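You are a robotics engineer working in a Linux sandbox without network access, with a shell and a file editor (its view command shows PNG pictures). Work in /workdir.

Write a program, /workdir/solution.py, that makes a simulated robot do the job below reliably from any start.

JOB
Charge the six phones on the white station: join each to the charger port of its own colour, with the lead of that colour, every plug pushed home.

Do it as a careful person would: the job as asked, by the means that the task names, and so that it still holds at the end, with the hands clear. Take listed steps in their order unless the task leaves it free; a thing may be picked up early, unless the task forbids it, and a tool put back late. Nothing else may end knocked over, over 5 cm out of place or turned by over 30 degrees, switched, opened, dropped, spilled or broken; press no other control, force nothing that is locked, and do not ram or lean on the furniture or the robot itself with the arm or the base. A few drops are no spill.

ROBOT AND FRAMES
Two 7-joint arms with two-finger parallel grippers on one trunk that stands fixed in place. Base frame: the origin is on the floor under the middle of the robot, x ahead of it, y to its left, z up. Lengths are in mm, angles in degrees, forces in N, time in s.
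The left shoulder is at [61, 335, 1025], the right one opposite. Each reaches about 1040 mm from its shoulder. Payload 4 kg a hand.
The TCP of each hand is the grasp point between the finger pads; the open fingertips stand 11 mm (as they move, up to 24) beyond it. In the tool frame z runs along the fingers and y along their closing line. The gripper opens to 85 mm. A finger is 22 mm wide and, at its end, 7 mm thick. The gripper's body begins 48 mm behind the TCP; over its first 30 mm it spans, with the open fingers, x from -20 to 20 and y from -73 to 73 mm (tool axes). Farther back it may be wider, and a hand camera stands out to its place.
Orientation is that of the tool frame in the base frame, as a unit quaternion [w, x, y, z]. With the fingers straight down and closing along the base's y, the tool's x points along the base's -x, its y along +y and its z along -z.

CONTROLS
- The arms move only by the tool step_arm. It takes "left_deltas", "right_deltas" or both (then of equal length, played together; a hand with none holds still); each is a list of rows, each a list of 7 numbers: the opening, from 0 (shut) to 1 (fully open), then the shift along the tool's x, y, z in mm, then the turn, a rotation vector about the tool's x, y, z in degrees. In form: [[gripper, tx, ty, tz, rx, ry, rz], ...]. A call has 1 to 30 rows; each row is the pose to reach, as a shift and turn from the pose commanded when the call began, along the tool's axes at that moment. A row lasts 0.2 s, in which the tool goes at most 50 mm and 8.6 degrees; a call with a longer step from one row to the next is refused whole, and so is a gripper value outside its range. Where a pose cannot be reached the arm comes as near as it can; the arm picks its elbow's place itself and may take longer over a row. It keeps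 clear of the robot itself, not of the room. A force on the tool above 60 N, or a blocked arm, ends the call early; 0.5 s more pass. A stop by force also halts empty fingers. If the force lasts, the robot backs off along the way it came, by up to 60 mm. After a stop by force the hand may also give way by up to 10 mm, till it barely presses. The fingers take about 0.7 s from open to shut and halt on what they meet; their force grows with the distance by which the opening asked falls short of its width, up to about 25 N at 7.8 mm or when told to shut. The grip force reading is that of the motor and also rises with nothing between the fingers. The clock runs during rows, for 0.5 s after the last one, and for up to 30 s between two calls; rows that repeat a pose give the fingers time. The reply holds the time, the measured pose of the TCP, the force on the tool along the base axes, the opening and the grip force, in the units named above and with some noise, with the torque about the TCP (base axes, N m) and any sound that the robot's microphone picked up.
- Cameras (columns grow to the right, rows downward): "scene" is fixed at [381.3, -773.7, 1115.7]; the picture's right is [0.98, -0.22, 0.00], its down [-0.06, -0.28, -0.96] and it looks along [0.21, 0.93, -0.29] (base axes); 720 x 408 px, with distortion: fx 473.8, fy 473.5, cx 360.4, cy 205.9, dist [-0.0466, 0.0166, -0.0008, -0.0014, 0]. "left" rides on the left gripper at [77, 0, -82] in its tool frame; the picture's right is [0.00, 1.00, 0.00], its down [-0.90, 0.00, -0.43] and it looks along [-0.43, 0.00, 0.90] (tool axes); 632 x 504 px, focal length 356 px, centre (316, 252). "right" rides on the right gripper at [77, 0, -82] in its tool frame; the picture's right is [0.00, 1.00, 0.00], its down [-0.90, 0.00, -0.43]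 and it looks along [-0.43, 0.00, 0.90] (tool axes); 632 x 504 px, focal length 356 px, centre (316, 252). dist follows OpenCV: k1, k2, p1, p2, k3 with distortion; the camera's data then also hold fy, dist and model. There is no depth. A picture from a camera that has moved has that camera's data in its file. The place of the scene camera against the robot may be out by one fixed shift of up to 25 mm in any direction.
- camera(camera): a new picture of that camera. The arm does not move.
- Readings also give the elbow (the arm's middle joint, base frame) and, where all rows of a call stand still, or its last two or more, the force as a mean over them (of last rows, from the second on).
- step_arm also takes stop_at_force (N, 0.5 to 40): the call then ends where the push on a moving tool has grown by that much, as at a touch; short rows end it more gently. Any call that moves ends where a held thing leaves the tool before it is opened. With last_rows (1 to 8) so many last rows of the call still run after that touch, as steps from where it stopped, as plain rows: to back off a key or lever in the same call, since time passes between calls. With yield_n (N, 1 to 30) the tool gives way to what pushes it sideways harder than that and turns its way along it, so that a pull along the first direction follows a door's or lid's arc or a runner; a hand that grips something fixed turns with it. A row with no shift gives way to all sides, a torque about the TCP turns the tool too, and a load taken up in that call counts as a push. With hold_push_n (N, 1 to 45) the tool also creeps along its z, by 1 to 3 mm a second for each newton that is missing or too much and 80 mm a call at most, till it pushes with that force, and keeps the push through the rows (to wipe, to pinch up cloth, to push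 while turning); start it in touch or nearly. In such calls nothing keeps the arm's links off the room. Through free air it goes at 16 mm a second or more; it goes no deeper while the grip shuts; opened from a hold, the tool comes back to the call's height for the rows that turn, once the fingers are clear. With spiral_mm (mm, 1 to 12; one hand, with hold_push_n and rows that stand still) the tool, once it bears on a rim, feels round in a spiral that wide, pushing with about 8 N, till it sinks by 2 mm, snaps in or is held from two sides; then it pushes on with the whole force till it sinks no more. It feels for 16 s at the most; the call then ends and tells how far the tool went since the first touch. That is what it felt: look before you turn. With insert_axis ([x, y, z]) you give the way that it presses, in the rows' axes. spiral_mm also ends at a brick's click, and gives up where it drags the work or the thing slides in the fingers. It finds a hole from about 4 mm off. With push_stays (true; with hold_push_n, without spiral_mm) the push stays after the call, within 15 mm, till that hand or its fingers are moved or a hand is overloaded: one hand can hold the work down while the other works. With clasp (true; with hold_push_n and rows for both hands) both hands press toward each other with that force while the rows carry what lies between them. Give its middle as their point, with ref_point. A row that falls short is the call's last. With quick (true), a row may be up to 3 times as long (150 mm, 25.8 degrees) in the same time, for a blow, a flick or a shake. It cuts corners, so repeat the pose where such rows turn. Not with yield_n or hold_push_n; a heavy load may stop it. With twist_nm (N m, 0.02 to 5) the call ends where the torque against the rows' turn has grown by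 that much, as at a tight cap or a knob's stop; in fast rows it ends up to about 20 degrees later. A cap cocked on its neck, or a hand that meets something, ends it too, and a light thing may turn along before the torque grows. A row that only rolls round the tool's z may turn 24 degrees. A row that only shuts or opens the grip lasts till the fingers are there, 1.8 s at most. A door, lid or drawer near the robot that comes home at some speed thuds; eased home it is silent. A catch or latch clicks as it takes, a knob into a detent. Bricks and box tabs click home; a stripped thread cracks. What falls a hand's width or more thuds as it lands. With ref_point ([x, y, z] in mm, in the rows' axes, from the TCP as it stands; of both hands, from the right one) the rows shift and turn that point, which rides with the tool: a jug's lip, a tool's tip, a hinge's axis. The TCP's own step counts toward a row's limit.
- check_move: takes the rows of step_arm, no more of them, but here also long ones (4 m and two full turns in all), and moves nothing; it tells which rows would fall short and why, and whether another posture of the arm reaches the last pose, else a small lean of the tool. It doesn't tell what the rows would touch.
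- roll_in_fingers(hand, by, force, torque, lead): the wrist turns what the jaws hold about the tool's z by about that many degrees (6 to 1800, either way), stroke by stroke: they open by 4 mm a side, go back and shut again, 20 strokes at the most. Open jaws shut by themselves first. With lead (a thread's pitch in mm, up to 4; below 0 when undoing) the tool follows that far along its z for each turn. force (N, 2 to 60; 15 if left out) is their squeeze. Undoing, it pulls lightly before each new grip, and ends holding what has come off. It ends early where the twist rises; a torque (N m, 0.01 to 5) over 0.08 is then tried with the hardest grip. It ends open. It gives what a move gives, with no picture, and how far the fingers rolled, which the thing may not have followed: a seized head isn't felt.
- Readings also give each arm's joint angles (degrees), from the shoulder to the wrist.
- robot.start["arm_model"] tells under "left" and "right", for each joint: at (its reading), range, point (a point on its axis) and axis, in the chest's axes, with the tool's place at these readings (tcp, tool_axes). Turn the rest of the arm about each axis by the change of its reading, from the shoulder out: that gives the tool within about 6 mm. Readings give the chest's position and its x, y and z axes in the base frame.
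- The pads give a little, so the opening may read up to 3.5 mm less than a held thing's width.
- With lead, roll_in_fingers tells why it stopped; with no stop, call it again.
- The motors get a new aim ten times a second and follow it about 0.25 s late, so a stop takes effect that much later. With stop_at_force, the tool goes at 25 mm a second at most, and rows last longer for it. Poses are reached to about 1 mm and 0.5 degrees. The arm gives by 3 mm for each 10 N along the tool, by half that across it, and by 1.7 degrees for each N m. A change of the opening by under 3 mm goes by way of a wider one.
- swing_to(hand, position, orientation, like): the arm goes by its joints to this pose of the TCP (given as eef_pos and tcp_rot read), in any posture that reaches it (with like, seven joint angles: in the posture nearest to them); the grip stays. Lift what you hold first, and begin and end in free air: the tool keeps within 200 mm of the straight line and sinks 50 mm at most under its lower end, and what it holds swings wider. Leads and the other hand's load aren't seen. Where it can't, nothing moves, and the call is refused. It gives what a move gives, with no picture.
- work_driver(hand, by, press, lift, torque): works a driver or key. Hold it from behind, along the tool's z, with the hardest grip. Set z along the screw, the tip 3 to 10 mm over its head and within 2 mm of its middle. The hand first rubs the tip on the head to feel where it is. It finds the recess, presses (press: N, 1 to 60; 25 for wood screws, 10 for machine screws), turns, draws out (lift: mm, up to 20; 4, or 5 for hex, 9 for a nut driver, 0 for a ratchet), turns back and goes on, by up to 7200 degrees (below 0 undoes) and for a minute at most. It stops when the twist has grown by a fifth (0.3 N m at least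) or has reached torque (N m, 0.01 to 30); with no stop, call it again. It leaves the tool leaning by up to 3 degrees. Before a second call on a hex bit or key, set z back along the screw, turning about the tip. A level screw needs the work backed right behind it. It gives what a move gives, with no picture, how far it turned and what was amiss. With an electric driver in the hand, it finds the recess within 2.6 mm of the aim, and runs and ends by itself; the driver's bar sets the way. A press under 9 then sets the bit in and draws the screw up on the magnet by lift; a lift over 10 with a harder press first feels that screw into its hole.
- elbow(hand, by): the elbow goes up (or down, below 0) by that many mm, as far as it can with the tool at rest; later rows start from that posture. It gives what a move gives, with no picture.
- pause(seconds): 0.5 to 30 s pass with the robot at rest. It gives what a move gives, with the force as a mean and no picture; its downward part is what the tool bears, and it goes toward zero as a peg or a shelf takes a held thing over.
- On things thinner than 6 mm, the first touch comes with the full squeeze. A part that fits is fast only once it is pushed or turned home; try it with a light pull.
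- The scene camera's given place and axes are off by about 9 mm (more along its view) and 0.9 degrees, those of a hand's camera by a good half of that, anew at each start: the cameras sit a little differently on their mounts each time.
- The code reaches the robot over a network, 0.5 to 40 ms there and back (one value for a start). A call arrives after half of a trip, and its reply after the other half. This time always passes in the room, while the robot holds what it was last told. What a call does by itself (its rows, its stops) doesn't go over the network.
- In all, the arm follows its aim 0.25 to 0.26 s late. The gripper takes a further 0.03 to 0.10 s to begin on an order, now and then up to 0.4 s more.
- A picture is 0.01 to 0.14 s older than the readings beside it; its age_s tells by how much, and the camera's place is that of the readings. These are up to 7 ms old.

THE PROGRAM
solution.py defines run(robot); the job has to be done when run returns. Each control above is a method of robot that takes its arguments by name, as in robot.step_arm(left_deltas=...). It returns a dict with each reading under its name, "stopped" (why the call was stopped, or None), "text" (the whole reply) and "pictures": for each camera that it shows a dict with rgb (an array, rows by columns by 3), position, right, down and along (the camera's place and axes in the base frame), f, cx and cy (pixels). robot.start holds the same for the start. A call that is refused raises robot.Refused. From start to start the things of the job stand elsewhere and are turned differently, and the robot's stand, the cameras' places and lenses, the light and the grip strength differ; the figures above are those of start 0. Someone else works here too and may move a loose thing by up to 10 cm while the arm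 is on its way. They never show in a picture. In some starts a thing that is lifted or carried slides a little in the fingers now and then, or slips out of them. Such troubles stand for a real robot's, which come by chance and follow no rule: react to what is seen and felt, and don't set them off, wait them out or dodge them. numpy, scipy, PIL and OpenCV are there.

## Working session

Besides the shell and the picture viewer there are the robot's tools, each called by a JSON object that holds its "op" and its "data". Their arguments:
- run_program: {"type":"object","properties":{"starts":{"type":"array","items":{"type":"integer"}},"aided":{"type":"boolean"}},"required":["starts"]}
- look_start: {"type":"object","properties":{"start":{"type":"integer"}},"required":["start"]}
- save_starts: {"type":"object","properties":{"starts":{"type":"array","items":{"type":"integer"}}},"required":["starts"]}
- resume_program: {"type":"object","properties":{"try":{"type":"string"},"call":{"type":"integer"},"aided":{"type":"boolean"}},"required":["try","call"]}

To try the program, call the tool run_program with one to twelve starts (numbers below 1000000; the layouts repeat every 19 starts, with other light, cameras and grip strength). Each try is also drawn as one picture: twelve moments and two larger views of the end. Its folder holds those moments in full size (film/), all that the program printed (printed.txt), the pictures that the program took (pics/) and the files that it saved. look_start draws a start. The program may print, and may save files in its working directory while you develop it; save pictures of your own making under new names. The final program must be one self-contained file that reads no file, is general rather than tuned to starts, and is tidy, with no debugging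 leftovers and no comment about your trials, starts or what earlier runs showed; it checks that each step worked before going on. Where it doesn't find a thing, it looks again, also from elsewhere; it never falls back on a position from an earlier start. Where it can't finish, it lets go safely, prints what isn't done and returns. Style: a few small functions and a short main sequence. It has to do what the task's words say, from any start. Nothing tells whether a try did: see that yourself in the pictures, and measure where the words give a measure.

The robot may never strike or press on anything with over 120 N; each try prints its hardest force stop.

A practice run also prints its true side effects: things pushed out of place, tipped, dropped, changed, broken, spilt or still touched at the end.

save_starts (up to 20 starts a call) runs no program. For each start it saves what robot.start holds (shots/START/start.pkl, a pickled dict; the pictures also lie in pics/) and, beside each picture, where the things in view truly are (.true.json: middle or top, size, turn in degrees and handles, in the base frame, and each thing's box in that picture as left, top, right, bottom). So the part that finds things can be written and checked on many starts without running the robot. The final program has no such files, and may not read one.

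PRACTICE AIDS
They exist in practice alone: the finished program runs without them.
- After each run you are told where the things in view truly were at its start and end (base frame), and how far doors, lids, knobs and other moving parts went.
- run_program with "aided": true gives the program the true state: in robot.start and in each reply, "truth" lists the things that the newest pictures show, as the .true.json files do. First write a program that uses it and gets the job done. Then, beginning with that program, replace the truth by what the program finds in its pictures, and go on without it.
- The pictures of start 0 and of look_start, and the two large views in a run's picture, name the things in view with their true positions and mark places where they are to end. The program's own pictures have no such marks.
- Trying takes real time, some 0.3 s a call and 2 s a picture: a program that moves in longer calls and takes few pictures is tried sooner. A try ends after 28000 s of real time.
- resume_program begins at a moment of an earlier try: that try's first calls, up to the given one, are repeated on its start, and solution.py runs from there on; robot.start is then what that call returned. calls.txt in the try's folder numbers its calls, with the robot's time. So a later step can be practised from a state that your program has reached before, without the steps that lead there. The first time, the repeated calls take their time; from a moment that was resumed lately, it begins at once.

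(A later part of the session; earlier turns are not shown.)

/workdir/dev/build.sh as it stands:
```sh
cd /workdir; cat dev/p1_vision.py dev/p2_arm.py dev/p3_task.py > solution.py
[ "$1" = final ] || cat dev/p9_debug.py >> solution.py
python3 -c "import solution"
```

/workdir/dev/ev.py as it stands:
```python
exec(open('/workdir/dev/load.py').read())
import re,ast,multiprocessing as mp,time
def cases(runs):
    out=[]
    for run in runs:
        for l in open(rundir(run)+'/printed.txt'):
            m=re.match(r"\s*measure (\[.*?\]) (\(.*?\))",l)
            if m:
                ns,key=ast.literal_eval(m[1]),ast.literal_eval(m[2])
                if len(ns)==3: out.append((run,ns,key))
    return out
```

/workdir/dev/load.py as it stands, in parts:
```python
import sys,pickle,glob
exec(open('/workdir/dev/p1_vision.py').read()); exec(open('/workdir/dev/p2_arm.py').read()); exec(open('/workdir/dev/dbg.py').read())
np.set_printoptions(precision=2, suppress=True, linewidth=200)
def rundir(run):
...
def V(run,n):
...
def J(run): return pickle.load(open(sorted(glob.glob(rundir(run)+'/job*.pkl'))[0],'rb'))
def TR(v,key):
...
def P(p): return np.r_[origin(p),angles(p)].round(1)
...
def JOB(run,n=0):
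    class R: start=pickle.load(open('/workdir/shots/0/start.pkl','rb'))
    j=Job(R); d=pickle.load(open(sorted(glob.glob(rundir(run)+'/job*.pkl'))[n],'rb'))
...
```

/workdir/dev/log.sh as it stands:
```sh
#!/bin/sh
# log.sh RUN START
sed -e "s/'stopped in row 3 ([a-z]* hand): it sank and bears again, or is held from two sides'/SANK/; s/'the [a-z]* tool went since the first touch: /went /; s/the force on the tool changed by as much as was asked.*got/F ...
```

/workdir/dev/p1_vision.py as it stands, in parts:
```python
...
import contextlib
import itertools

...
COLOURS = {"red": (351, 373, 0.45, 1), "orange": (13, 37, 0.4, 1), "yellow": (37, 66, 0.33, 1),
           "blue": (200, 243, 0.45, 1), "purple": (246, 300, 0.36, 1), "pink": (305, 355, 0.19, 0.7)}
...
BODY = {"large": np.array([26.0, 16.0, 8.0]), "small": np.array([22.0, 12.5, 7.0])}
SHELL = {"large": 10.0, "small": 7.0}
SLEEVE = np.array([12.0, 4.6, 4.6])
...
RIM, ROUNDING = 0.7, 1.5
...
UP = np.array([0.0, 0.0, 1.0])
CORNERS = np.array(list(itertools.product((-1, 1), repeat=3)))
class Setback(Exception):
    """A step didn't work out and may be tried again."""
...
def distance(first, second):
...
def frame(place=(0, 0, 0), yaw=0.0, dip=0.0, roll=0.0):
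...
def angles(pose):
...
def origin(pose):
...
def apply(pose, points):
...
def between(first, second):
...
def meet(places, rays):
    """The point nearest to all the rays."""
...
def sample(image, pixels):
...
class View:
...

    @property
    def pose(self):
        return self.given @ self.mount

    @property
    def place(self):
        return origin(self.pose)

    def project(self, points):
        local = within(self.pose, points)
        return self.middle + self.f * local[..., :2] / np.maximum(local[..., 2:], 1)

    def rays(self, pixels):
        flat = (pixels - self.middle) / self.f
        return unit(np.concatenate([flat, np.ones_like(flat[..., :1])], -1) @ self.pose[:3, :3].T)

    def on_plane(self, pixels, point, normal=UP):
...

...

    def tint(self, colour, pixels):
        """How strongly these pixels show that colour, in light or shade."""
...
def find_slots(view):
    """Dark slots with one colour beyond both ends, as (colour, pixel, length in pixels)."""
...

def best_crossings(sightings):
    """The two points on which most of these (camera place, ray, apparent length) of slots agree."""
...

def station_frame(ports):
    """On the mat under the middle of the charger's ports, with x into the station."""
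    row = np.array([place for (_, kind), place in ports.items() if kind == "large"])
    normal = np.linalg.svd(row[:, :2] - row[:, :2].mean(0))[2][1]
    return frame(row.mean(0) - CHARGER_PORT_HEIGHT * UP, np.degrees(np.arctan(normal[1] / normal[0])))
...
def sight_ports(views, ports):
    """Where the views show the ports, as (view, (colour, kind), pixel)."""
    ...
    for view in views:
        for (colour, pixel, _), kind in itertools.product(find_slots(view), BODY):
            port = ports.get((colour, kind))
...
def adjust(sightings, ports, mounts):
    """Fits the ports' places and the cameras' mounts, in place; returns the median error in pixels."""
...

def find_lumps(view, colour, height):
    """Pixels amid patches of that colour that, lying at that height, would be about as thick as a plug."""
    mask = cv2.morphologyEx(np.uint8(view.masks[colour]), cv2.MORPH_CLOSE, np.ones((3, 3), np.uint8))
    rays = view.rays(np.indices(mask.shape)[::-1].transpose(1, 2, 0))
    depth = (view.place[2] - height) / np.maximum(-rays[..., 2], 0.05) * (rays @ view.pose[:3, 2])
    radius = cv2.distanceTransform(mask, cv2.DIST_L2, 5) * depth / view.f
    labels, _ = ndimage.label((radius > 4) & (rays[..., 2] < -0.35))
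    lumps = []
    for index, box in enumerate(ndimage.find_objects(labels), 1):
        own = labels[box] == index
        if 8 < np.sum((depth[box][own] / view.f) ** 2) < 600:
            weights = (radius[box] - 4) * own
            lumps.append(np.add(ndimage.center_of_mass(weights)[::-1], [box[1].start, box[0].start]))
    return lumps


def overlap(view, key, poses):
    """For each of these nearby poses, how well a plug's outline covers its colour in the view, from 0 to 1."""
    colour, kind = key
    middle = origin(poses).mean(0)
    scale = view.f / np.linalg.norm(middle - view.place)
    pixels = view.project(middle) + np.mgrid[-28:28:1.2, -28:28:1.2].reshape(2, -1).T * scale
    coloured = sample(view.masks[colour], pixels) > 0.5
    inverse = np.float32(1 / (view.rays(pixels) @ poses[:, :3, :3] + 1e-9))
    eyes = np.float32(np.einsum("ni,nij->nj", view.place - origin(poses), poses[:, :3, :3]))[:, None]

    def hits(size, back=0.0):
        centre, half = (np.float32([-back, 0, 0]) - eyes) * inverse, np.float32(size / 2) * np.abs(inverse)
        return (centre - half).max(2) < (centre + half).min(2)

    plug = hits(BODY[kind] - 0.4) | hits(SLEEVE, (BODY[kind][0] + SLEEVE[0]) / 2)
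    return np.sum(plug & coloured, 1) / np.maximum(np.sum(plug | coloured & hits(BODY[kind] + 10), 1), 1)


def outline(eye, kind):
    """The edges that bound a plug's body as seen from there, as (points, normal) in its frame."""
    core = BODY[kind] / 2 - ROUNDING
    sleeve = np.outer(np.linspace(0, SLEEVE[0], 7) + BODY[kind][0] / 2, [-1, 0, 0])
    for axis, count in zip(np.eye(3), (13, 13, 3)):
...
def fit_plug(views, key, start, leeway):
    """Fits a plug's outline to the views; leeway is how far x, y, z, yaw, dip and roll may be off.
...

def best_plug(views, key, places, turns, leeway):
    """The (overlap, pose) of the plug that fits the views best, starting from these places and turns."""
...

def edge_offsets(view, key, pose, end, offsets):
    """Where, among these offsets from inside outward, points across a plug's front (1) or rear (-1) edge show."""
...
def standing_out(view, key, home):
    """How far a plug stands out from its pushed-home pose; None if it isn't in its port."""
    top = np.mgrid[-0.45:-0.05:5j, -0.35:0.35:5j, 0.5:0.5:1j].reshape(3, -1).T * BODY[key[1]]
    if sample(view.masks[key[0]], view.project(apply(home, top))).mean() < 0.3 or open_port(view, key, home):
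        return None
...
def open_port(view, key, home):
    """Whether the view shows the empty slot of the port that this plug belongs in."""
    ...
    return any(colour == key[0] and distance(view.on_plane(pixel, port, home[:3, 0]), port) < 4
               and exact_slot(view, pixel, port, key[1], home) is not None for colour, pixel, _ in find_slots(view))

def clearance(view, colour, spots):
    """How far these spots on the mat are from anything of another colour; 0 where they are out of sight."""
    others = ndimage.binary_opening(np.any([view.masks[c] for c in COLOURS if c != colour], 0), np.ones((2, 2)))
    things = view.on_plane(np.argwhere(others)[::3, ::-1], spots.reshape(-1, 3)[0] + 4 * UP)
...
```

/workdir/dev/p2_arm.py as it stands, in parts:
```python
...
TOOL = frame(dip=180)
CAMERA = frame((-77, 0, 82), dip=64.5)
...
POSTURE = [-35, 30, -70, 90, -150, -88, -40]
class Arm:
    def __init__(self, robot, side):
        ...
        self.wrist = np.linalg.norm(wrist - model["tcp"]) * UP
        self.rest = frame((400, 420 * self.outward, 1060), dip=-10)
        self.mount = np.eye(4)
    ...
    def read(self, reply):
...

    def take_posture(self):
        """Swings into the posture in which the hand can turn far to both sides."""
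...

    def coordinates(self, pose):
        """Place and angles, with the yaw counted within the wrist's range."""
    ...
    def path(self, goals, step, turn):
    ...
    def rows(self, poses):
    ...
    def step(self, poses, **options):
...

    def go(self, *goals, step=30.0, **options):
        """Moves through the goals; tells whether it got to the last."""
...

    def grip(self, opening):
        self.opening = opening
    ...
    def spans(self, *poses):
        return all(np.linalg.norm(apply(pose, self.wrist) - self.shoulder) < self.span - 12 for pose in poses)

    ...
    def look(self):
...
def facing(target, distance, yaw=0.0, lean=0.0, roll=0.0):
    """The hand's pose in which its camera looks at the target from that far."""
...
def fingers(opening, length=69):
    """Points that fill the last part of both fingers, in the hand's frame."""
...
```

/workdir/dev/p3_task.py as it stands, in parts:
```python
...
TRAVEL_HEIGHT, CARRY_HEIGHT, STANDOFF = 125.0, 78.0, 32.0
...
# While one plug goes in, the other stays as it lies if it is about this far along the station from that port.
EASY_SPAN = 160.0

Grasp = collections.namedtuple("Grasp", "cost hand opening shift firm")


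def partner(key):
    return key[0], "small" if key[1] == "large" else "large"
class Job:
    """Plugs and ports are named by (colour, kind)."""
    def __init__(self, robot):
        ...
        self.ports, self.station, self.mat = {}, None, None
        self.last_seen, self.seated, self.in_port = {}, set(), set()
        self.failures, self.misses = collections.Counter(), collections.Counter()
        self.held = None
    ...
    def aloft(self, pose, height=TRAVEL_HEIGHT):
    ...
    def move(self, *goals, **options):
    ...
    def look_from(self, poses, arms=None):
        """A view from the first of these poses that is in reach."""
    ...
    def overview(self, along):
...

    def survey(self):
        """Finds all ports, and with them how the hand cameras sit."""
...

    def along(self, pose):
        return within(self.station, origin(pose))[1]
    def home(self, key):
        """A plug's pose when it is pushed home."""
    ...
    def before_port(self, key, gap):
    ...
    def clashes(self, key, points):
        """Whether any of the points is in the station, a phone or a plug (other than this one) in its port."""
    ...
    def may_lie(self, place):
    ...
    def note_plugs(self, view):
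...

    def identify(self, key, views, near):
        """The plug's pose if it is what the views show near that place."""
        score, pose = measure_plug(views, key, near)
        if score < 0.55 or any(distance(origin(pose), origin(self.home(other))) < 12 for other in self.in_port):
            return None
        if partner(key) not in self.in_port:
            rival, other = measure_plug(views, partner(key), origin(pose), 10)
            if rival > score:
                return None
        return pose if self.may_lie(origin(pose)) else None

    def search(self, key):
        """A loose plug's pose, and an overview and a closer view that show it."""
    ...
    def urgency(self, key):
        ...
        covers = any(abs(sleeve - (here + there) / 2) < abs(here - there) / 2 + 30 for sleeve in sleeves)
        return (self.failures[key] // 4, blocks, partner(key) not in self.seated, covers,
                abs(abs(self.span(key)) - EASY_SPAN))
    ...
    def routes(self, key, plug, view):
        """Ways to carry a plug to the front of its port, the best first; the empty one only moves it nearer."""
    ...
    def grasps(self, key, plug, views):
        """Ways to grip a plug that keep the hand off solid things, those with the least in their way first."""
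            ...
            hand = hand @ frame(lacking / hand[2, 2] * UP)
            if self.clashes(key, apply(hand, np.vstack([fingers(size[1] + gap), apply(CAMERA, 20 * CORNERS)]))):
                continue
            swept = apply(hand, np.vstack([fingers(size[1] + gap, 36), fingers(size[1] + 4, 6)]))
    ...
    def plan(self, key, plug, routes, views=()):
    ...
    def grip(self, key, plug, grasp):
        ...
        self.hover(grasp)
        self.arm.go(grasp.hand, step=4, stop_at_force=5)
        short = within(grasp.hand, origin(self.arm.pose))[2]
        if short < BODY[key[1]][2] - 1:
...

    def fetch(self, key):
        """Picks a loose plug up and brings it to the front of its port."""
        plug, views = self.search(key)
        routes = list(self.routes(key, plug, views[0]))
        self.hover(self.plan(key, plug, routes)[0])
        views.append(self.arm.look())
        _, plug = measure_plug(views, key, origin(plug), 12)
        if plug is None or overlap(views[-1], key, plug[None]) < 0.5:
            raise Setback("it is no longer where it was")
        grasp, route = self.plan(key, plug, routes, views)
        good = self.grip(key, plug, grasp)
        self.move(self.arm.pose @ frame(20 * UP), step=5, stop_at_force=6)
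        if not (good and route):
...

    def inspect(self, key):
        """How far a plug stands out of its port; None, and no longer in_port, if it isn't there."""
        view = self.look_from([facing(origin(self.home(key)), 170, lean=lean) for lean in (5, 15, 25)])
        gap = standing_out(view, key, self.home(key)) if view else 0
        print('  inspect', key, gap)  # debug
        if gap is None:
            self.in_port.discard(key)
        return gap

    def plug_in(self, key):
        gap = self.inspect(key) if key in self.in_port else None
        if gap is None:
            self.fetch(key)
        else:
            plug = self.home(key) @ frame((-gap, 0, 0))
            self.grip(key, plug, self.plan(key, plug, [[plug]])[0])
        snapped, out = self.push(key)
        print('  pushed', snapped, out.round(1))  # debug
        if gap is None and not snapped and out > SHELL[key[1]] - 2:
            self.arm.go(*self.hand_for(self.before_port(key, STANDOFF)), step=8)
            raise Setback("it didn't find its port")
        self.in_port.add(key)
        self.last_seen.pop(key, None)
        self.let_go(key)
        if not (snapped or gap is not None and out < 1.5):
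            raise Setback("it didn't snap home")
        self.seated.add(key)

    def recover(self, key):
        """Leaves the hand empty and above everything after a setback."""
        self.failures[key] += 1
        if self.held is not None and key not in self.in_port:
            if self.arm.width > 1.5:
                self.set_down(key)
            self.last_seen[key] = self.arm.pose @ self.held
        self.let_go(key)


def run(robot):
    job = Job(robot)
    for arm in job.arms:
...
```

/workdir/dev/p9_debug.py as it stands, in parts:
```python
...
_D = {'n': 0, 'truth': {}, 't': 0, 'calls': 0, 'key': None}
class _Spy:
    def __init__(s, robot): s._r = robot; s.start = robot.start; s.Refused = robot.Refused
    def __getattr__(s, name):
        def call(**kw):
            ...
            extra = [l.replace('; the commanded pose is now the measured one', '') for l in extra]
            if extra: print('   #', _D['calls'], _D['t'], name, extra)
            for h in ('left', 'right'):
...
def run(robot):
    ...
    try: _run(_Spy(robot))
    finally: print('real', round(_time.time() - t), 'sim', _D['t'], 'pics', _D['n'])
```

```bash
cd /workdir && python3 - <<'E'
s=open('dev/p1_vision.py').read()
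old=s[s.index('def find_lumps'):s.index('def outline')]
new='''def find_lumps(view, colour, height):
    """Pixels amid patches of that colour that, lying at that height, would be about as thick as a plug."""
    mask, bridged = [cv2.morphologyEx(np.uint8(view.masks[colour]), cv2.MORPH_CLOSE, np.ones((size, size), np.uint8))
                     for size in (3, 13)]
    mask |= bridged & ndimage.binary_dilation(view.others(colour))
    rays = view.rays(np.indices(mask.shape)[::-1].transpose(1, 2, 0))
    depth = (view.place[2] - height) / np.maximum(-rays[..., 2], 0.05) * (rays @ view.pose[:3, 2])
    radius = cv2.distanceTransform(mask, cv2.DIST_L2, 5) * depth / view.f
    labels, _ = ndimage.label((radius > 4) & (rays[..., 2] < -0.35))
    lumps = []
    for index, box in enumerate(ndimage.find_objects(labels), 1):
        own = labels[box] == index
        if 8 < np.sum((depth[box][own] / view.f) ** 2) < 600:
            weights = (radius[box] - 4) * own
            lumps.append(np.add(ndimage.center_of_mass(weights)[::-1], [box[1].start, box[0].start]))
    return lumps


def overlap(view, key, poses):
    """For each of these nearby poses, how well a plug's outline covers its colour in the view, from 0 to 1."""
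    colour, kind = key
    middle = origin(poses).mean(0)
    scale = view.f / np.linalg.norm(middle - view.place)
    pixels = view.project(middle) + np.mgrid[-28:28:1.2, -28:28:1.2].reshape(2, -1).T * scale
    coloured, hidden = [sample(mask, pixels) > 0.5 for mask in (view.masks[colour], view.others(colour))]
    inverse = np.float32(1 / (view.rays(pixels) @ poses[:, :3, :3] + 1e-9))
    eyes = np.float32(np.einsum("ni,nij->nj", view.place - origin(poses), poses[:, :3, :3]))[:, None]

    def hits(size, back=0.0):
        centre, half = (np.float32([-back, 0, 0]) - eyes) * inverse, np.float32(size / 2) * np.abs(inverse)
        return (centre - half).max(2) < (centre + half).min(2)

    plug = hits(BODY[kind] - 0.4) | hits(SLEEVE, (BODY[kind][0] + SLEEVE[0]) / 2)
    either = (plug | coloured & hits(BODY[kind] + 10)) @ (1 - 0.7 * hidden)
    return np.sum(plug & coloured, 1) / np.maximum(either, 1)


'''
s=s.replace(old,new)
old=s[s.index('def best_plug'):s.index('def edge_offsets')]
new='''def likeness(views, key, pose, mat):
    """How well a pose of a plug fits the views, from 0 to 1; it loses by being tilted or sunk into the mat."""
    lowest = apply(pose, CORNERS * (BODY[key[1]] / 2 - ROUNDING))[:, 2].min() - ROUNDING
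    return (np.mean([overlap(view, key, pose[None]) for view in views])
            - 0.02 * max(0, mat - lowest) - 0.03 * np.linalg.norm(pose[:2, 2]))


def best_plug(views, key, mat, places, tilts, leeway):
    """The (likeness, pose) of the plug that fits best, starting from these places and these (dip, roll)."""
    best = (0.0, None)
    turns = np.array([[frame((0, 0, 0), yaw, *tilt) for yaw in range(0, 360, 15)] for tilt in [(0, 0), *tilts]])
    for place in places:
        poses = frame(place) @ turns.reshape(-1, 4, 4)
        scores = np.mean([overlap(view, key, poses) for view in views], 0)
        for index in {*np.argsort(-scores)[:3], scores[:turns.shape[1]].argmax()}:
            pose = fit_plug(views, key, poses[index], leeway)
            score = likeness(views, key, pose, mat)
            if score > best[0]:
                best = (score, pose if pose[2, 2] > 0 else pose @ frame(roll=180))
    return best


def spot_plugs(view, key, mat, may_lie):
    """Rough (likeness, pose) of all that could be this plug lying flat where may_lie allows, the best first."""
    height = mat + BODY[key[1]][2] / 2
    places = [view.on_plane(pixel, height * UP) for pixel in find_lumps(view, key[0], height)]
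    fits = [best_plug([view], key, mat, [place], [], [9, 9, 0.01, 20, 0.01, 0.01]) for place in filter(may_lie, places)]
    return sorted((fit for fit in fits if fit[0] > 0.35), key=lambda fit: -fit[0])


def measure_plug(views, key, mat, near, radius):
    """A plug's (likeness, pose) from two or more views, however it lies."""
    places = []
    for pair in itertools.combinations(views, 2):
        eyes = np.array([view.place for view in pair])
        lumps = [[view.rays(pixel) for pixel in find_lumps(view, key[0], near[2])] for view in pair]
        for rays in map(np.array, itertools.product(*lumps)):
            place = meet(eyes, rays)
            if (distance(place, near) < radius and np.abs(np.cross(place - eyes, rays)).max() < 4
                    and all(distance(place, other) > 3 for other in places)):
                places.append(place)
    tilts = filter(any, itertools.product((-20, 0, 20, 45, 70), (-40, 0, 40, 90)))
    return best_plug(views, key, mat, places, tilts, [9, 9, 9, 20, 20, 20])


'''
s=s.replace(old,new)
s=s.replace('''    def tint(self''','''    def others(self, colour):
        return np.any([mask for c, mask in self.masks.items() if c != colour], 0) & ~self.masks[colour]

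    def tint(self''')
s=s.replace("ndimage.binary_opening(np.any([view.masks[c] for c in COLOURS if c != colour], 0), np.ones((2, 2)))","ndimage.binary_opening(view.others(colour), np.ones((2, 2)))")
open('dev/p1_vision.py','w').write(s)
E
cat > dev/t9.py <<'E'
exec(open('/workdir/dev/ev.py').read())
def one(c):
    run,ns,key=c; vs=[V(run,n) for n in ns]; t=TR(vs[0],key)
    if t is None: return ''
    mat=J(run)['station'][2,3]; t0=time.time()
    s2,p2=measure_plug(vs[:2],key,mat,origin(t),12); r2,_=measure_plug(vs[:2],partner(key),mat,origin(t),12)
    s3,p3=measure_plug(vs,key,mat,origin(t),12); r3,_=measure_plug(vs,partner(key),mat,origin(t),12)
    e=lambda p:'None' if p is None else ' '.join('%4.0f'%x for x in (P(p)-P(t)+180)%360-180)
    return f'{run:6s}{ns[0]:3d} {key[0][:3]}{key[1][0].upper()} {s2:.2f} {r2:.2f} |{e(p2)}| {s3:.2f} {r3:.2f} |{e(p3)}| {time.time()-t0:.0f}'
with mp.Pool(2) as p:
    for l in p.imap(one,cases(['8/0','10/0','10/2','10/8'])+[('10/2',[60,61,62],('red','large')),('10/2',[92,93,94],('red','large')),('10/2',[84,85,86],('red','small'))]):
        if l: print(l)
E
OMP_NUM_THREADS=1 OPENBLAS_NUM_THREADS=1 python3 dev/t9.py
```

```text
10/0   19 redS 0.90 0.64 |   0    1    1   -3    4   -5| 0.91 0.68 |   1    1    1   -0    1   -1| 6
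10/0   23 redL 0.92 0.79 |   0   -0    0   -0    0    1| 0.92 0.76 |   0   -0    0   -0    1    1| 5
10/0   27 yelS 0.91 0.62 |  -0    0    1   -0    0    2| 0.92 0.62 |  -0    0    1    0   -1    4| 6
10/0   31 yelL 0.91 0.77 |  -1   -1    1    1    2   -1| 0.92 0.73 |  -1   -1    1   -0    0    0| 5
10/0   35 purL 0.91 0.76 |   0   -1    1   -0   -0    1| 0.92 0.76 |  -0   -1    1    0   -1    2| 6
10/0   39 purS 0.89 0.67 |   1    0    1   -0    1    2| 0.89 0.62 |   1    0    1    0   -0    2| 6
10/0   51 pinL 0.91 0.69 |  -1   -1    2   -1    1   -4| 0.89 0.65 |   0   -0    0    0   -0   -1| 6
10/0   55 bluS 0.85 0.59 |   1    1    1   -2    2    4| 0.87 0.65 |   1    1    1   -0    1    2| 6
10/0   59 bluL 0.87 0.74 |   1   -0   -1   -0   -0   -2| 0.89 0.72 |   1   -0    0   -1    0   -1| 5
10/0   63 pinS 0.92 0.67 |   0    0    2    0    0    1| 0.91 0.68 |   0    0    2    1   -1    2| 5
10/2   19 redS 0.87 0.53 |   1    2    1   -2    3  -18| 0.88 0.69 |   0    1    1   -0    1   -1| 6
10/2   23 redS 0.88 0.70 |   0    2    1   -3    5   -8| 0.88 0.62 |   0    2    2    1    0    0| 6
10/2   27 redS 0.89 0.74 |  -1    1    2   -3    6  -21| 0.88 0.62 |  -1    1    2   -0    2   -2| 6
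10/2   31 redS 0.88 0.68 |   0    2    2    0    0    2| 0.89 0.63 |  -1    2    2    0    1   -1| 6
10/2   35 yelS 0.90 0.66 |   0    2    1    0   -1   -3| 0.91 0.61 |   0    2    1    1   -2    4| 5
10/2   39 yelL 0.96 0.75 |   0    0    2    1    0   -1| 0.95 0.72 |   0    0    1    1    0   -1| 5
10/2   43 purL 0.90 0.79 |   1    0   -0    1   -1    1| 0.91 0.73 |   0    0   -0    1   -0    0| 6
10/2   47 purS 0.86 0.66 |   1    1    0    0   -0    0| 0.88 0.60 |   1    1    1    1   -1    1| 6
10/2   84 redL 0.76 0.63 |   0    0    2    1   -2  -13| 0.76 0.60 |  -0   -0    2    1    0   -9| 12
10/2   88 pinL 0.90 0.66 |  -0    1    1    0    1   -0| 0.90 0.66 |  -0    1    1    0    0   -1| 10
10/2  101 bluS 0.86 0.68 |  -0    2    2   -3    6   -8| 0.80 0.56 |   0    2    2    2   -2  -33| 7
10/8   19 redS 0.87 0.65 |   0    1    0   -3    5   -5| 0.91 0.65 |   0    1    0    0    0    1| 6
10/8   23 redL 0.93 0.80 |  -0    0   -0    0    0    1| 0.94 0.75 |  -1    0    0   -0   -0   -2| 6
10/8   27 yelS 0.87 0.62 |  -1    1    2   -1    3   -9| 0.92 0.70 |   0    1    0    1   -1   -2| 6
10/8   31 yelL 0.90 0.77 |  -0    0    1    1    0    2| 0.93 0.73 |  -1    0    1    0   -1   -2| 6
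10/8   35 purL 0.92 0.79 |  -0   -0    0   -1    2   -3| 0.92 0.74 |   0   -0    0    0    0   -0| 6
10/8   39 purS 0.88 0.65 |   1    0    0    0    0   -1| 0.89 0.62 |   1    1    0   -0    1   -1| 5
10/8   51 pinL 0.89 0.69 |  -1   -1    2   -0    1  -10| 0.88 0.68 |   0   -0    0    0    0   -0| 6
10/8   55 bluS 0.85 0.53 |  -0    1    1   -2    4    1| 0.88 0.61 |   0    1    0   -1    2   -4| 6
10/8   59 bluL 0.87 0.75 |   0   -1   -1   -0   -0   -7| 0.91 0.72 |   0   -0    0   -0   -0   -1| 6
10/8   63 bluL 0.90 0.75 |   0    0   -0   -0   -0   -0| 0.91 0.72 |   0    0   -0   -0    0    1| 5
10/8   67 pinS 0.90 0.69 |  -1    1    2    0    0   -3| 0.89 0.62 |  -0    1    1    1    0    0| 5
10/8   71 pinS 0.92 0.70 |   1    0   -0    0    0  -30| 0.90 0.70 |   1    1    0   -0    1  -26| 6
10/2   60 redL 0.77 0.61 |   1    0    0    0    0  -11| 0.78 0.61 |   0    0    1   -0    2  -10| 12
10/2   92 redL 0.77 0.70 |   0    0    1   -3    4  -15| 0.74 0.66 |   0    0    1   -3    5  -11| 9
10/2   84 redS 0.83 0.68 |   0    2    1   -2    2   -6| 0.84 0.71 |  -1    2    2   -0    0    1| 10
```

```bash
cd /workdir && cat dev/p1_vision.py dev/p2_arm.py > solution.py && cat >> solution.py <<'E'
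np.set_printoptions(precision=1, suppress=True, linewidth=200)
def run(robot):
    a=Arm(robot,'right'); a.take_posture()
    for c in [(490,-240,960,0,-20,0),(490,-80,960,0,-20,0),(400,-420,1060,0,-10,0),(647,-228,902,40,-25,0),(560,-200,900,90,-7,0),(560,-200,860,90,-7,0),(620,-100,860,0,-7,0)]:
        g=frame(c[:3],*c[3:]); ok=a.go(g); e=[a.coordinates(a.pose)-c]
        for k in range(2):
            a.read(robot.pause(seconds=0.5)); e.append(a.coordinates(a.pose)-c)
        print(ok,*e)
E
```

```text
(no output)
```

{"op": "run_program", "data": {"starts": [1], "aided": true}}

```text
start 1: the program ran to its end; ended at 46 s after 23 calls; force stops 0; side effects: none; picture: runs/012_start1/film.png
truly, at the start (base frame, mm): red lead middle [645.0, -50.0, 770.0]; large red plug middle [625.0, 44.0, 772.0], turned 0.0 degrees; small red plug middle [665.0, 41.0, 771.0], turned 0.0 degrees; yellow lead middle [573.0, -263.0, 770.0]; large yellow plug middle [553.0, -169.0, 772.0], turned 0.0 degrees; small yellow plug middle [593.0, -172.0, 771.0], turned 0.0 degrees; blue lead middle [645.0, 163.0, 770.0]; large blue plug middle [625.0, 257.0, 772.0], turned 0.0 degrees; small blue plug middle [665.0, 254.0, 771.0], turned 0.0 degrees; pink lead middle [573.0, 163.0, 770.0]; large pink plug middle [553.0, 257.0, 772.0], turned 0.0 degrees; small pink plug middle [593.0, 254.0, 771.0], turned 0.0 degrees; purple lead middle [645.0, -263.0, 770.0]; large purple plug middle [625.0, -169.0, 772.0], turned 0.0 degrees; small purple plug middle [665.0, -172.0, 771.0], turned 0.0 degrees; orange lead middle [573.0, -50.0, 770.0]
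truly, at the end (base frame, mm): red lead middle [645.0, -50.0, 770.0]; large red plug middle [625.0, 44.0, 772.0], turned 0.0 degrees; small red plug middle [665.0, 41.0, 771.0], turned 0.0 degrees; yellow lead middle [573.0, -263.0, 770.0]; large yellow plug middle [553.0, -169.0, 772.0], turned 0.0 degrees; small yellow plug middle [593.0, -172.0, 771.0], turned 0.0 degrees; blue lead middle [645.0, 163.0, 770.0]; large blue plug middle [625.0, 257.0, 772.0], turned 0.0 degrees; small blue plug middle [665.0, 254.0, 771.0], turned 0.0 degrees; pink lead middle [573.0, 163.0, 770.0]; large pink plug middle [553.0, 257.0, 772.0], turned 0.0 degrees; small pink plug middle [593.0, 254.0, 771.0], turned 0.0 degrees; purple lead middle [645.0, -263.0, 770.0]; large purple plug middle [625.0, -169.0, 772.0], turned 0.0 degrees; small purple plug middle [665.0, -172.0, 771.0], turned 0.0 degrees; orange lead middle [573.0, -50.0, 770.0]
posture [ -48.5   23.7  -77.1   89.5 -156.9  -85.4  -29.6]
True [ 0.5 -0.5 -0.2  0.4 -0.2 -0.1] [ 0.5 -0.7 -0.2  0.4 -0.2 -0.1] [ 0.5 -0.7 -0.2  0.4 -0.2 -0.1]
True [-1.8  1.3  0.8 -0.3 -0.1 -0.1] [-1.9  1.2  0.8 -0.3 -0.1 -0.1] [-1.9  1.2  0.7 -0.3 -0.1 -0.1]
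True [ 2.2  0.2 -0.4  0.3  0.  -0. ] [ 2.3  0.5 -0.4  0.4  0.1 -0.1] [ 2.3  0.5 -0.4  0.4  0.1 -0.1]
True [-0.6 -0.3  1.3  0.1 -0.  -0.2] [-0.7 -1.1  1.7  0.  -0.2 -0.1] [-0.7 -1.1  1.6  0.1 -0.  -0.2]
True [-1.1  3.  -0.8 -0.2  0.   0. ] [-0.9  2.9 -0.8 -0.3  0.   0. ] [-0.9  2.9 -0.8 -0.3  0.   0. ]
True [ 0.5 -1.2 -0.2  0.2  0.   0.1] [ 0.5 -1.2 -0.1  0.2  0.   0.1] [ 0.5 -1.2 -0.2  0.2  0.   0.1]
True [-0.2  0.1  1.9 -0.2  0.   0. ] [-0.3 -0.1  2.2 -0.2 -0.1  0. ] [-0.3 -0.1  2.1 -0.2 -0.1  0. ]
```

```bash
cd /workdir && python3 - <<'E'
import cv2,glob,numpy as np,json
ims=[cv2.imread(glob.glob(f'shots/{s}/pics/*scene.png')[0]) for s in (0,5,6,8)]
cv2.imwrite('/tmp/a.png',np.vstack([np.hstack(ims[:2]),np.hstack(ims[2:])]))
for s in (0,6):
    names={}
    for f in glob.glob(f'shots/{s}/pics/*.true.json'):
        t=json.load(open(f)); t=t if isinstance(t,list) else t.get('things',t)
        for x in t:
            if 'plug' not in x['name'] and 'lead' not in x['name']: names[x['name']]=(x.get('centre') or x.get('top'),x.get('size'))
    print(s,names)
E
```

```text
0 {}
6 {}
```

View /tmp/a.png

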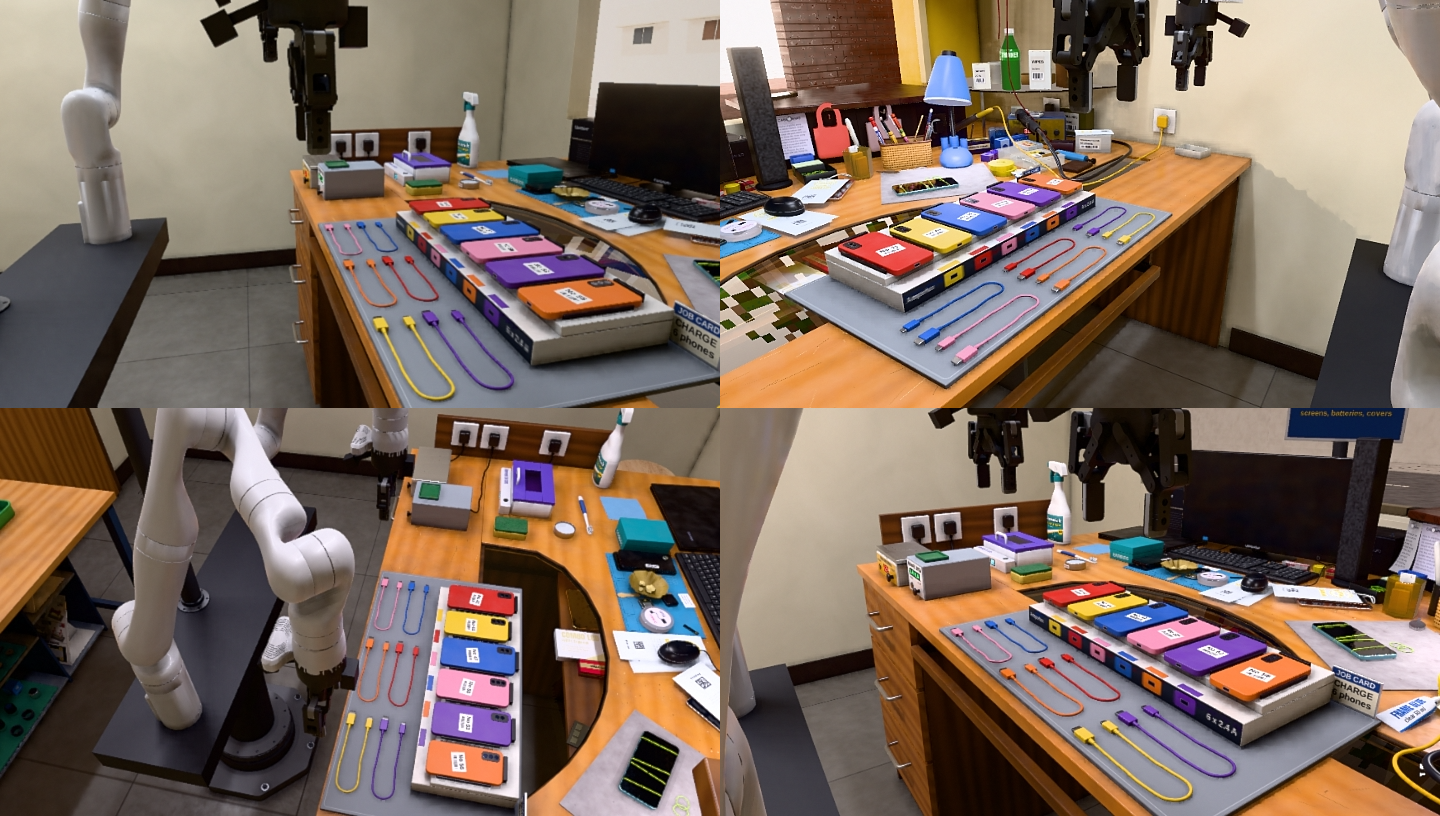

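```bash
cd /workdir && python3 - <<'E'
def sub(s,a,b):
    assert s.count(a)==1,(s.count(a),a); return s.replace(a,b)
def block(s,a,b,new):
    i=s.index(a); j=s.index(b,i) if b else len(s); return s[:i]+new+s[j:]

s=open('dev/p1_vision.py').read()
s=block(s,'def best_crossings','def station_frame','''def locate_slots(views, colour):
    """The two points, the lower first, on which most sightings of that colour's slots agree."""
    slots = [(view.place, view.rays(pixel), length / view.f)
             for view in views for own, pixel, length in view.slots if own == colour]
    if not slots:
        return []
    places, rays, lengths = map(np.array, zip(*slots))
    options = []
    for pair in map(list, itertools.combinations(range(len(rays)), 2)):
        if rays[pair[0]] @ rays[pair[1]] < 0.98:
            offsets = meet(places[pair], rays[pair]) - places
            miss = np.linalg.norm(np.cross(offsets, rays), axis=1)
            size = lengths * np.sum(offsets * rays, 1)
            agree = (miss < 12) & (size > 5) & (size < 19)
            if agree[pair].all():
                options.append((np.sum(15 - miss[agree]), agree))
    points, used = [], np.zeros(len(rays), bool)
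    for _, agree in sorted(options, key=lambda option: -option[0]):
        if not (agree & used).any():
            points.append(meet(places[agree], rays[agree]))
            used |= agree
    return sorted(points[:2], key=lambda point: point[2])


def rough_ports(views):
    """Places of the ports by (colour, kind); of a colour's two, the charger's is the lower."""
    pairs = {colour: locate_slots(views, colour) for colour in COLOURS}
    return {(colour, kind): place for colour, pair in pairs.items() if len(pair) == 2
            for kind, place in zip(("large", "small"), pair)}


''')
s=sub(s,'itertools.product(find_slots(view), BODY)','itertools.product(view.slots, BODY)')
s=sub(s,'in find_slots(view))','in view.slots)')
s=sub(s,'''    def project(self''','''    @functools.cached_property
    def slots(self):
        return find_slots(self)

    def project(self''')
s=sub(s,'import itertools','import functools\nimport itertools')
open('dev/p1_vision.py','w').write(s)

s=open('dev/p2_arm.py').read()
s=sub(s,'frame((400, 420 * self.outward, 1060), dip=-10)','frame((480, 520 * self.outward, 1020))')
s=block(s,'    def take_posture','    def coordinates','''    @property
    def nimble(self):
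        """Whether the arm is in the posture in which the hand can turn far to both sides."""
        return self.joints[1] > 0 > self.joints[5] and abs(self.joints[0]) < 130

    def take_posture(self):
        for pose in (frame((430, 300 * self.outward, 1080)), frame((480, 360 * self.outward, 1120)), self.rest):
            x, y, z, w = Rotation.from_matrix((pose @ TOOL)[:3, :3]).as_quat().tolist()
            with contextlib.suppress(self.robot.Refused):
                self.read(self.robot.swing_to(hand=self.side, position=origin(pose).tolist(),
                                              orientation=[w, x, y, z], like=POSTURE))
                if self.nimble:
                    break
        self.go(self.rest)

''')
s=block(s,'    def go(self','    def grip','''    def is_at(self, pose):
        off = between(self.pose, pose)
        return np.linalg.norm(origin(off)) < 9 and np.linalg.norm(angles(off)) < 2.4

    def go(self, *goals, step=30.0, **options):
        """Moves through the goals; tells whether it got to the last."""
        poses = self.path(goals, step, 6) + [goals[-1]]
        calls = [poses[first:first + 30] for first in range(0, len(poses), 30)]
        return all(not self.step(rows, **options)["stopped"] and self.is_at(rows[-1]) for rows in calls)

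''')
s=sub(s,'self.span - 12','self.span - 18')
open('dev/p2_arm.py','w').write(s)

s=open('dev/p3_task.py').read()
s=block(s,'    def survey','    def along','''    def look_round(self, target, far, arms=None):
        """Views of the target from several sides."""
        turns = (40, 25, 0), (0, 15, 28), (0, 35, 0), (0, 0, 0), (0, 15, -28), (-40, 25, 0)
        views = [self.look_from([facing(target, far, yaw * k, 35 + (lean - 35) * k, roll * k)
                                 for k in (1, 0.8, 0.6, 0.4)], arms) for yaw, lean, roll in turns]
        return list(filter(None, views))

    def survey(self):
        """Finds all ports, and with them how the hand cameras sit."""
        views = []
        for x, z, far in ((490, 960, 210), (430, 930, 180), (550, 1000, 240)):
            with contextlib.suppress(Setback):
                for arm, y in itertools.product(list(self.arms), (240, 80)):
                    views += filter(None, [self.look_from([frame((x, y * arm.outward, z), dip=-20)], [arm])])
                station = station_frame(rough_ports(views))
                for arm in list(self.arms):
                    views += self.look_round(apply(station, [10, 125 * arm.outward, 45]), far, [arm])
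                ports = rough_ports(views)
                error = adjust(sight_ports(views, ports), ports, [arm.mount for arm in self.arms])
                print('survey', len(views), len(ports), error, origin(station_frame(ports)))  # debug
                if len(ports) == len(PLUGS) and error < 0.5:
                    self.ports, self.station = ports, station_frame(ports)
                    self.mat = self.station[2, 3]
                    return
        raise Setback("not all ports were found")

    def measure_port(self, key):
        """Finds one port's place anew; its phone may have shifted."""
        views = self.look_round(self.ports[key], 200)
        for place in locate_slots(views, key[0]):
            sightings = [(view.place, view.rays(pixel))
                         for view, seen, pixel in sight_ports(views, {**self.ports, key: place}) if seen == key]
            if abs(place[2] - self.ports[key][2]) < 10 and len(sightings) > 2:
                print('  port was', self.ports[key], end=' ')  # debug
                self.ports[key] = meet(*map(np.array, zip(*sightings)))
                print('is', self.ports[key])  # debug

''')
s=block(s,'    def identify','    def search','''    def identify(self, key, views, near):
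        """The plug's pose if it is what the views show, lying loose, near that place."""
        score, pose = measure_plug(views, key, self.mat, near, 45)
        if score < 0.55 or not self.may_lie(origin(pose)):
            return None
        if any(distance(origin(pose), origin(self.home(other))) < 10 for other in self.ports):
            return None
        rival = 0 if partner(key) in self.in_port else measure_plug(views, partner(key), self.mat, origin(pose), 10)[0]
        return pose if score > rival else None

''')
s=sub(s,'''            if self.clashes(key, apply(hand, np.vstack([fingers(size[1] + gap), apply(CAMERA, 20 * CORNERS)]))):
                continue''','''            camera = apply(hand @ CAMERA, 20 * CORNERS)
            if camera[:, 2].min() < self.mat + 15 or self.clashes(key, np.r_[apply(hand, fingers(size[1] + gap)), camera]):
                continue''')
s=sub(s,'''        self.arm.go(grasp.hand, step=4, stop_at_force=5)
''','''        if self.arm.go(grasp.hand @ frame(16 * UP), step=5, stop_at_force=5):
            self.arm.go(grasp.hand, step=4, stop_at_force=5)
''')
s=block(s,'    def fetch','        self.move(self.arm.pose @ frame(20','''    def fetch(self, key):
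        """Picks a loose plug up and brings it to the front of its port."""
        plug, views = self.search(key)
        level = frame(origin(plug), *angles(plug)[:2])
        self.hover(self.plan(key, level, self.routes(key, level, views[0]))[0])
        views.append(self.arm.look())
        _, plug = measure_plug(views, key, self.mat, origin(plug), 12)
        if plug is None or overlap(views[-1], key, plug[None]) < 0.5:
            raise Setback("it is no longer where it was")
        grasp, route = self.plan(key, plug, self.routes(key, plug, views[0]), views)
        good = self.grip(key, plug, grasp)
''')
s=block(s,'    def inspect',None,'''    def inspect(self, key):
        """How far a plug stands out of its port; None if it isn't there. Keeps in_port and seated up to date."""
        gap = None
        for yaw in (0, 25, -25):
            view = self.look_from([facing(origin(self.home(key)), 170, yaw, lean) for lean in (5, 15, 25)])
            if view and open_port(view, key, self.home(key)):
                break
            gap = view and standing_out(view, key, self.home(key))
            if gap is not None:
                break
        print('  inspect', key, gap and round(gap, 1))  # debug
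        if gap is None:
            self.in_port.discard(key)
        if gap is None or gap > HOME_WITHIN:
            self.seated.discard(key)
        return gap

    def plug_in(self, key):
        gap = self.inspect(key) if key in self.in_port else None
        if gap is None:
            self.fetch(key)
        else:
            plug = self.home(key) @ frame((-gap, 0, 0))
            self.grip(key, plug, self.plan(key, plug, [[plug]])[0])
        snapped, out = self.push(key)
        print('  pushed', snapped, out.round(1))  # debug
        if gap is None and not snapped and out > SHELL[key[1]] - 2:
            self.arm.go(*self.hand_for(self.before_port(key, STANDOFF)), step=8)
            self.doubted.add(key)
            raise Setback("it didn't find its port")
        self.in_port.add(key)
        self.last_seen.pop(key, None)
        self.let_go(key)
        if not (snapped or gap is not None and out < HOME_WITHIN):
            raise Setback("it didn't snap home")
        self.seated.add(key)

    def recover(self, key):
        """Leaves the hand empty, above everything and in a good posture after a setback."""
        self.failures[key] += 1
        if self.held is not None and key not in self.in_port:
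            if self.arm.width > 1.5:
                self.set_down(key)
            self.last_seen[key] = self.arm.pose @ self.held
        self.let_go(key)
        for arm in self.arms:
            if not arm.nimble and arm.go(self.aloft(arm.pose, TRAVEL_HEIGHT + 60)):
                arm.take_posture()

    def work(self):
        """Plugs in all that isn't seated, as far as the tries allowed go."""
        while todo := [key for key in PLUGS if key not in self.seated and self.failures[key] < 2 * TRIES]:
            key = min(todo, key=self.urgency)
            try:
                if key in self.doubted:
                    self.doubted.remove(key)
                    self.measure_port(key)
                self.plug_in(key)
            except self.troubles as trouble:
                print(f"The {key[1]} {key[0]} plug: {trouble}.")
                self.recover(key)

    def verify(self):
        """Looks at every seated plug; tells whether they all still are."""
        before = sorted(self.seated, key=lambda key: self.along(self.home(key)))
        for key in before:
            with contextlib.suppress(*self.troubles):
                self.inspect(key)
        return len(self.seated) == len(before)

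    def prepare(self):
        for arm in self.arms:
            arm.take_posture()
        self.survey()
        with contextlib.suppress(Setback):
            for view in filter(None, map(self.overview, (-180, 180))):
                self.note_plugs(view)

    def withdraw(self):
        self.arm.go(self.aloft(self.arm.pose), self.arm.rest)


def run(robot):
    job = Job(robot)
    try:
        job.prepare()
        for _ in range(3):
            job.work()
            if job.verify():
                break
    except job.troubles as trouble:
        print(f"Giving up: {trouble}.")
    job.overview(0)  # debug
    job.withdraw()
    left = [f"{kind} {colour} plug" for colour, kind in PLUGS if (colour, kind) not in job.seated]
    print("Not plugged in: " + ", ".join(left) + "." if left else "All twelve plugs are pushed home.")
''')
s=sub(s,'''        self.last_seen, self.seated, self.in_port = {}, set(), set()
''','''        self.troubles = Setback, robot.Refused
        self.last_seen, self.in_port, self.seated, self.doubted = {}, set(), set(), set()
''')
s=sub(s,'self.failures[key] // 4','self.failures[key] // TRIES')
s=sub(s,'''EASY_SPAN = 160.0
''','''EASY_SPAN = 160.0
HOME_WITHIN = 1.5
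# So many tries at one plug in a row; as many again follow after the other plugs.
TRIES = 5
PLUGS = list(itertools.product(COLOURS, BODY))
''')
open('dev/p3_task.py','w').write(s)

s=open('dev/p1_vision.py').read()
s=sub(s,' < 0.3 or open_port(view, key, home):',' < 0.3:')
s=sub(s,"None if it isn't in its port","None if it doesn't show there")
s=sub(s,'''    normal = np.linalg.svd(row''','''    if len(row) < 2:
        raise Setback("the charger isn't in sight")
    normal = np.linalg.svd(row''')
open('dev/p1_vision.py','w').write(s)

s=open('dev/p9_debug.py').read()
s=sub(s,"            if extra: print(","            _LOG.write(f\"{_D['calls']} {_D['t']} {name} \" + ' '.join(f\"{h[0]} {r.get(h + '_eef_pos')} {r.get(h + '_width')} {r.get(h + '_force')} {r.get(h + '_joint angles')}\" for h in ('left', 'right') if h + '_deltas' in kw or h in kw.values()) + f' {extra}\\n'); _LOG.flush()\n            if extra and name != 'check_move': print(")
s=sub(s,"class _Spy:","_LOG = open('all.log', 'w') if __name__ != 'solution' else None\nclass _Spy:")
s=sub(s,"    finally: print('real'","    finally: print('.\\n' * 0 + 'real'")
open('dev/p9_debug.py','w').write(s)
E
sh dev/build.sh; cat > dev/t9.py <<'E'
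exec(open('/workdir/dev/ev.py').read())
# reach check for all layouts with the plug poses met in 10/0
picks=[]
for l in open(rundir('10/0')+'/printed.txt'):
    m=re.match(r"\s*measure (\[.*?\]) (\(.*?\)) [\d.]+ \[(.*?)\]",l)
    if m and m[1].count(',')==2: c=list(map(float,m[3].split())); picks.append((ast.literal_eval(m[2]),frame(c[:3],*c[3:])))
for x,y in ((654,-22),(665,41),(650,76),(665,91),(555,-82),(565,141),(651,115),(665,-59)):
    j=JOB('10/0'); S=frame((x-654,y+22,0)); j.ports={k:apply(S,p) for k,p in j.ports.items()}; j.station=S@j.station
    out=[]
    for key,p in picks:
        p=S@p; best=None
        for g in j.grasps(key,p,()):
            route=[j.aloft(p,78),j.aloft(j.before_port(key,32),78),j.before_port(key,-SHELL[key[1]]-8)]
            way=[j.aloft(g.hand),g.hand]+[q@between(p,g.hand) for q in route]
            a=[a.side[0] for a in j.arms if a.spans(*way)]
            if a: best=''.join(a)+str(round(-angles(between(p,g.hand))[1]))+('' if g.firm else '!'); break
        out.append(f'{key[0][:3]}{key[1][0].upper()}:{best}')
    print(x,y,*out)
E
python3 dev/t9.py
```

```text
Traceback (most recent call last):
  File "/workdir/dev/t9.py", line 8, in <module>
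    j=JOB('10/0'); S=frame((x-654,y+22,0)); j.ports={k:apply(S,p) for k,p in j.ports.items()}; j.station=S@j.station
  File "<string>", line 17, in JOB
  File "<string>", line 28, in __init__
AttributeError: type object 'R' has no attribute 'Refused'
```

```bash
cd /workdir && sed -i 's/class R: start=/class R: Refused=KeyError; start=/' dev/load.py && python3 dev/t9.py
```

```text
654 -22 redS:r25 redL:rl7 yelS:r15 yelL:r15 purL:r7 purS:r7 oraL:r7 oraS:r7 pinL:rl7 bluS:l15 bluL:r15 pinS:r7
665 41 redS:l7 redL:l7 yelS:r25 yelL:l15 purL:r7 purS:r7 oraL:r7 oraS:r7 pinL:l7 bluS:l7 bluL:l15 pinS:l15
650 76 redS:l7 redL:l7 yelS:r25 yelL:l7 purL:r7 purS:r7 oraL:r7 oraS:r7 pinL:l7 bluS:l7 bluL:l7 pinS:l7
665 91 redS:l7 redL:l7 yelS:r35 yelL:l7 purL:r7 purS:r7 oraL:r7 oraS:r7 pinL:l7 bluS:l7 bluL:l7 pinS:l7
555 -82 redS:rl7 redL:rl7 yelS:r7 yelL:r7 purL:r7 purS:r7 oraL:r7 oraS:r7 pinL:rl7 bluS:rl7 bluL:r7 pinS:r7
565 141 redS:l7 redL:l7 yelS:l7 yelL:l7 purL:rl7 purS:rl7 oraL:rl7 oraS:r7 pinL:l7 bluS:l7 bluL:l7 pinS:l7
651 115 redS:l7 redL:l7 yelS:r35 yelL:l7 purL:r7 purS:r7 oraL:rl7 oraS:r7 pinL:l7 bluS:l7 bluL:l7 pinS:l7
665 -59 redS:r25 redL:rl7 yelS:r15 yelL:r7 purL:r7 purS:r7 oraL:r7 oraS:r7 pinL:r7 bluS:l15 bluL:r15 pinS:r7
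```

```bash
cd /workdir && python3 - <<'E'
s=open('dev/p9_debug.py').read()
i=s.index('def run(robot)')
s=s[:i]+'''def run(robot):
    t = _time.time()
    try:
        with open('log.txt', 'w', buffering=1) as f, contextlib.redirect_stdout(f): _run(_Spy(robot))
    finally:
        print(''.join(l for l in open('log.txt') if l.startswith(('The ', 'All', 'Not', 'Giving')))[-700:], 'real', round(_time.time() - t), 'sim', _D['t'], 'pics', _D['n'])
'''
open('dev/p9_debug.py','w').write(s)
E
sed -i 's/printed.txt/log.txt/' dev/log.sh; sh dev/build.sh; python3 -m pyflakes solution.py 2>/dev/null | head
```

```text
(no output)
```

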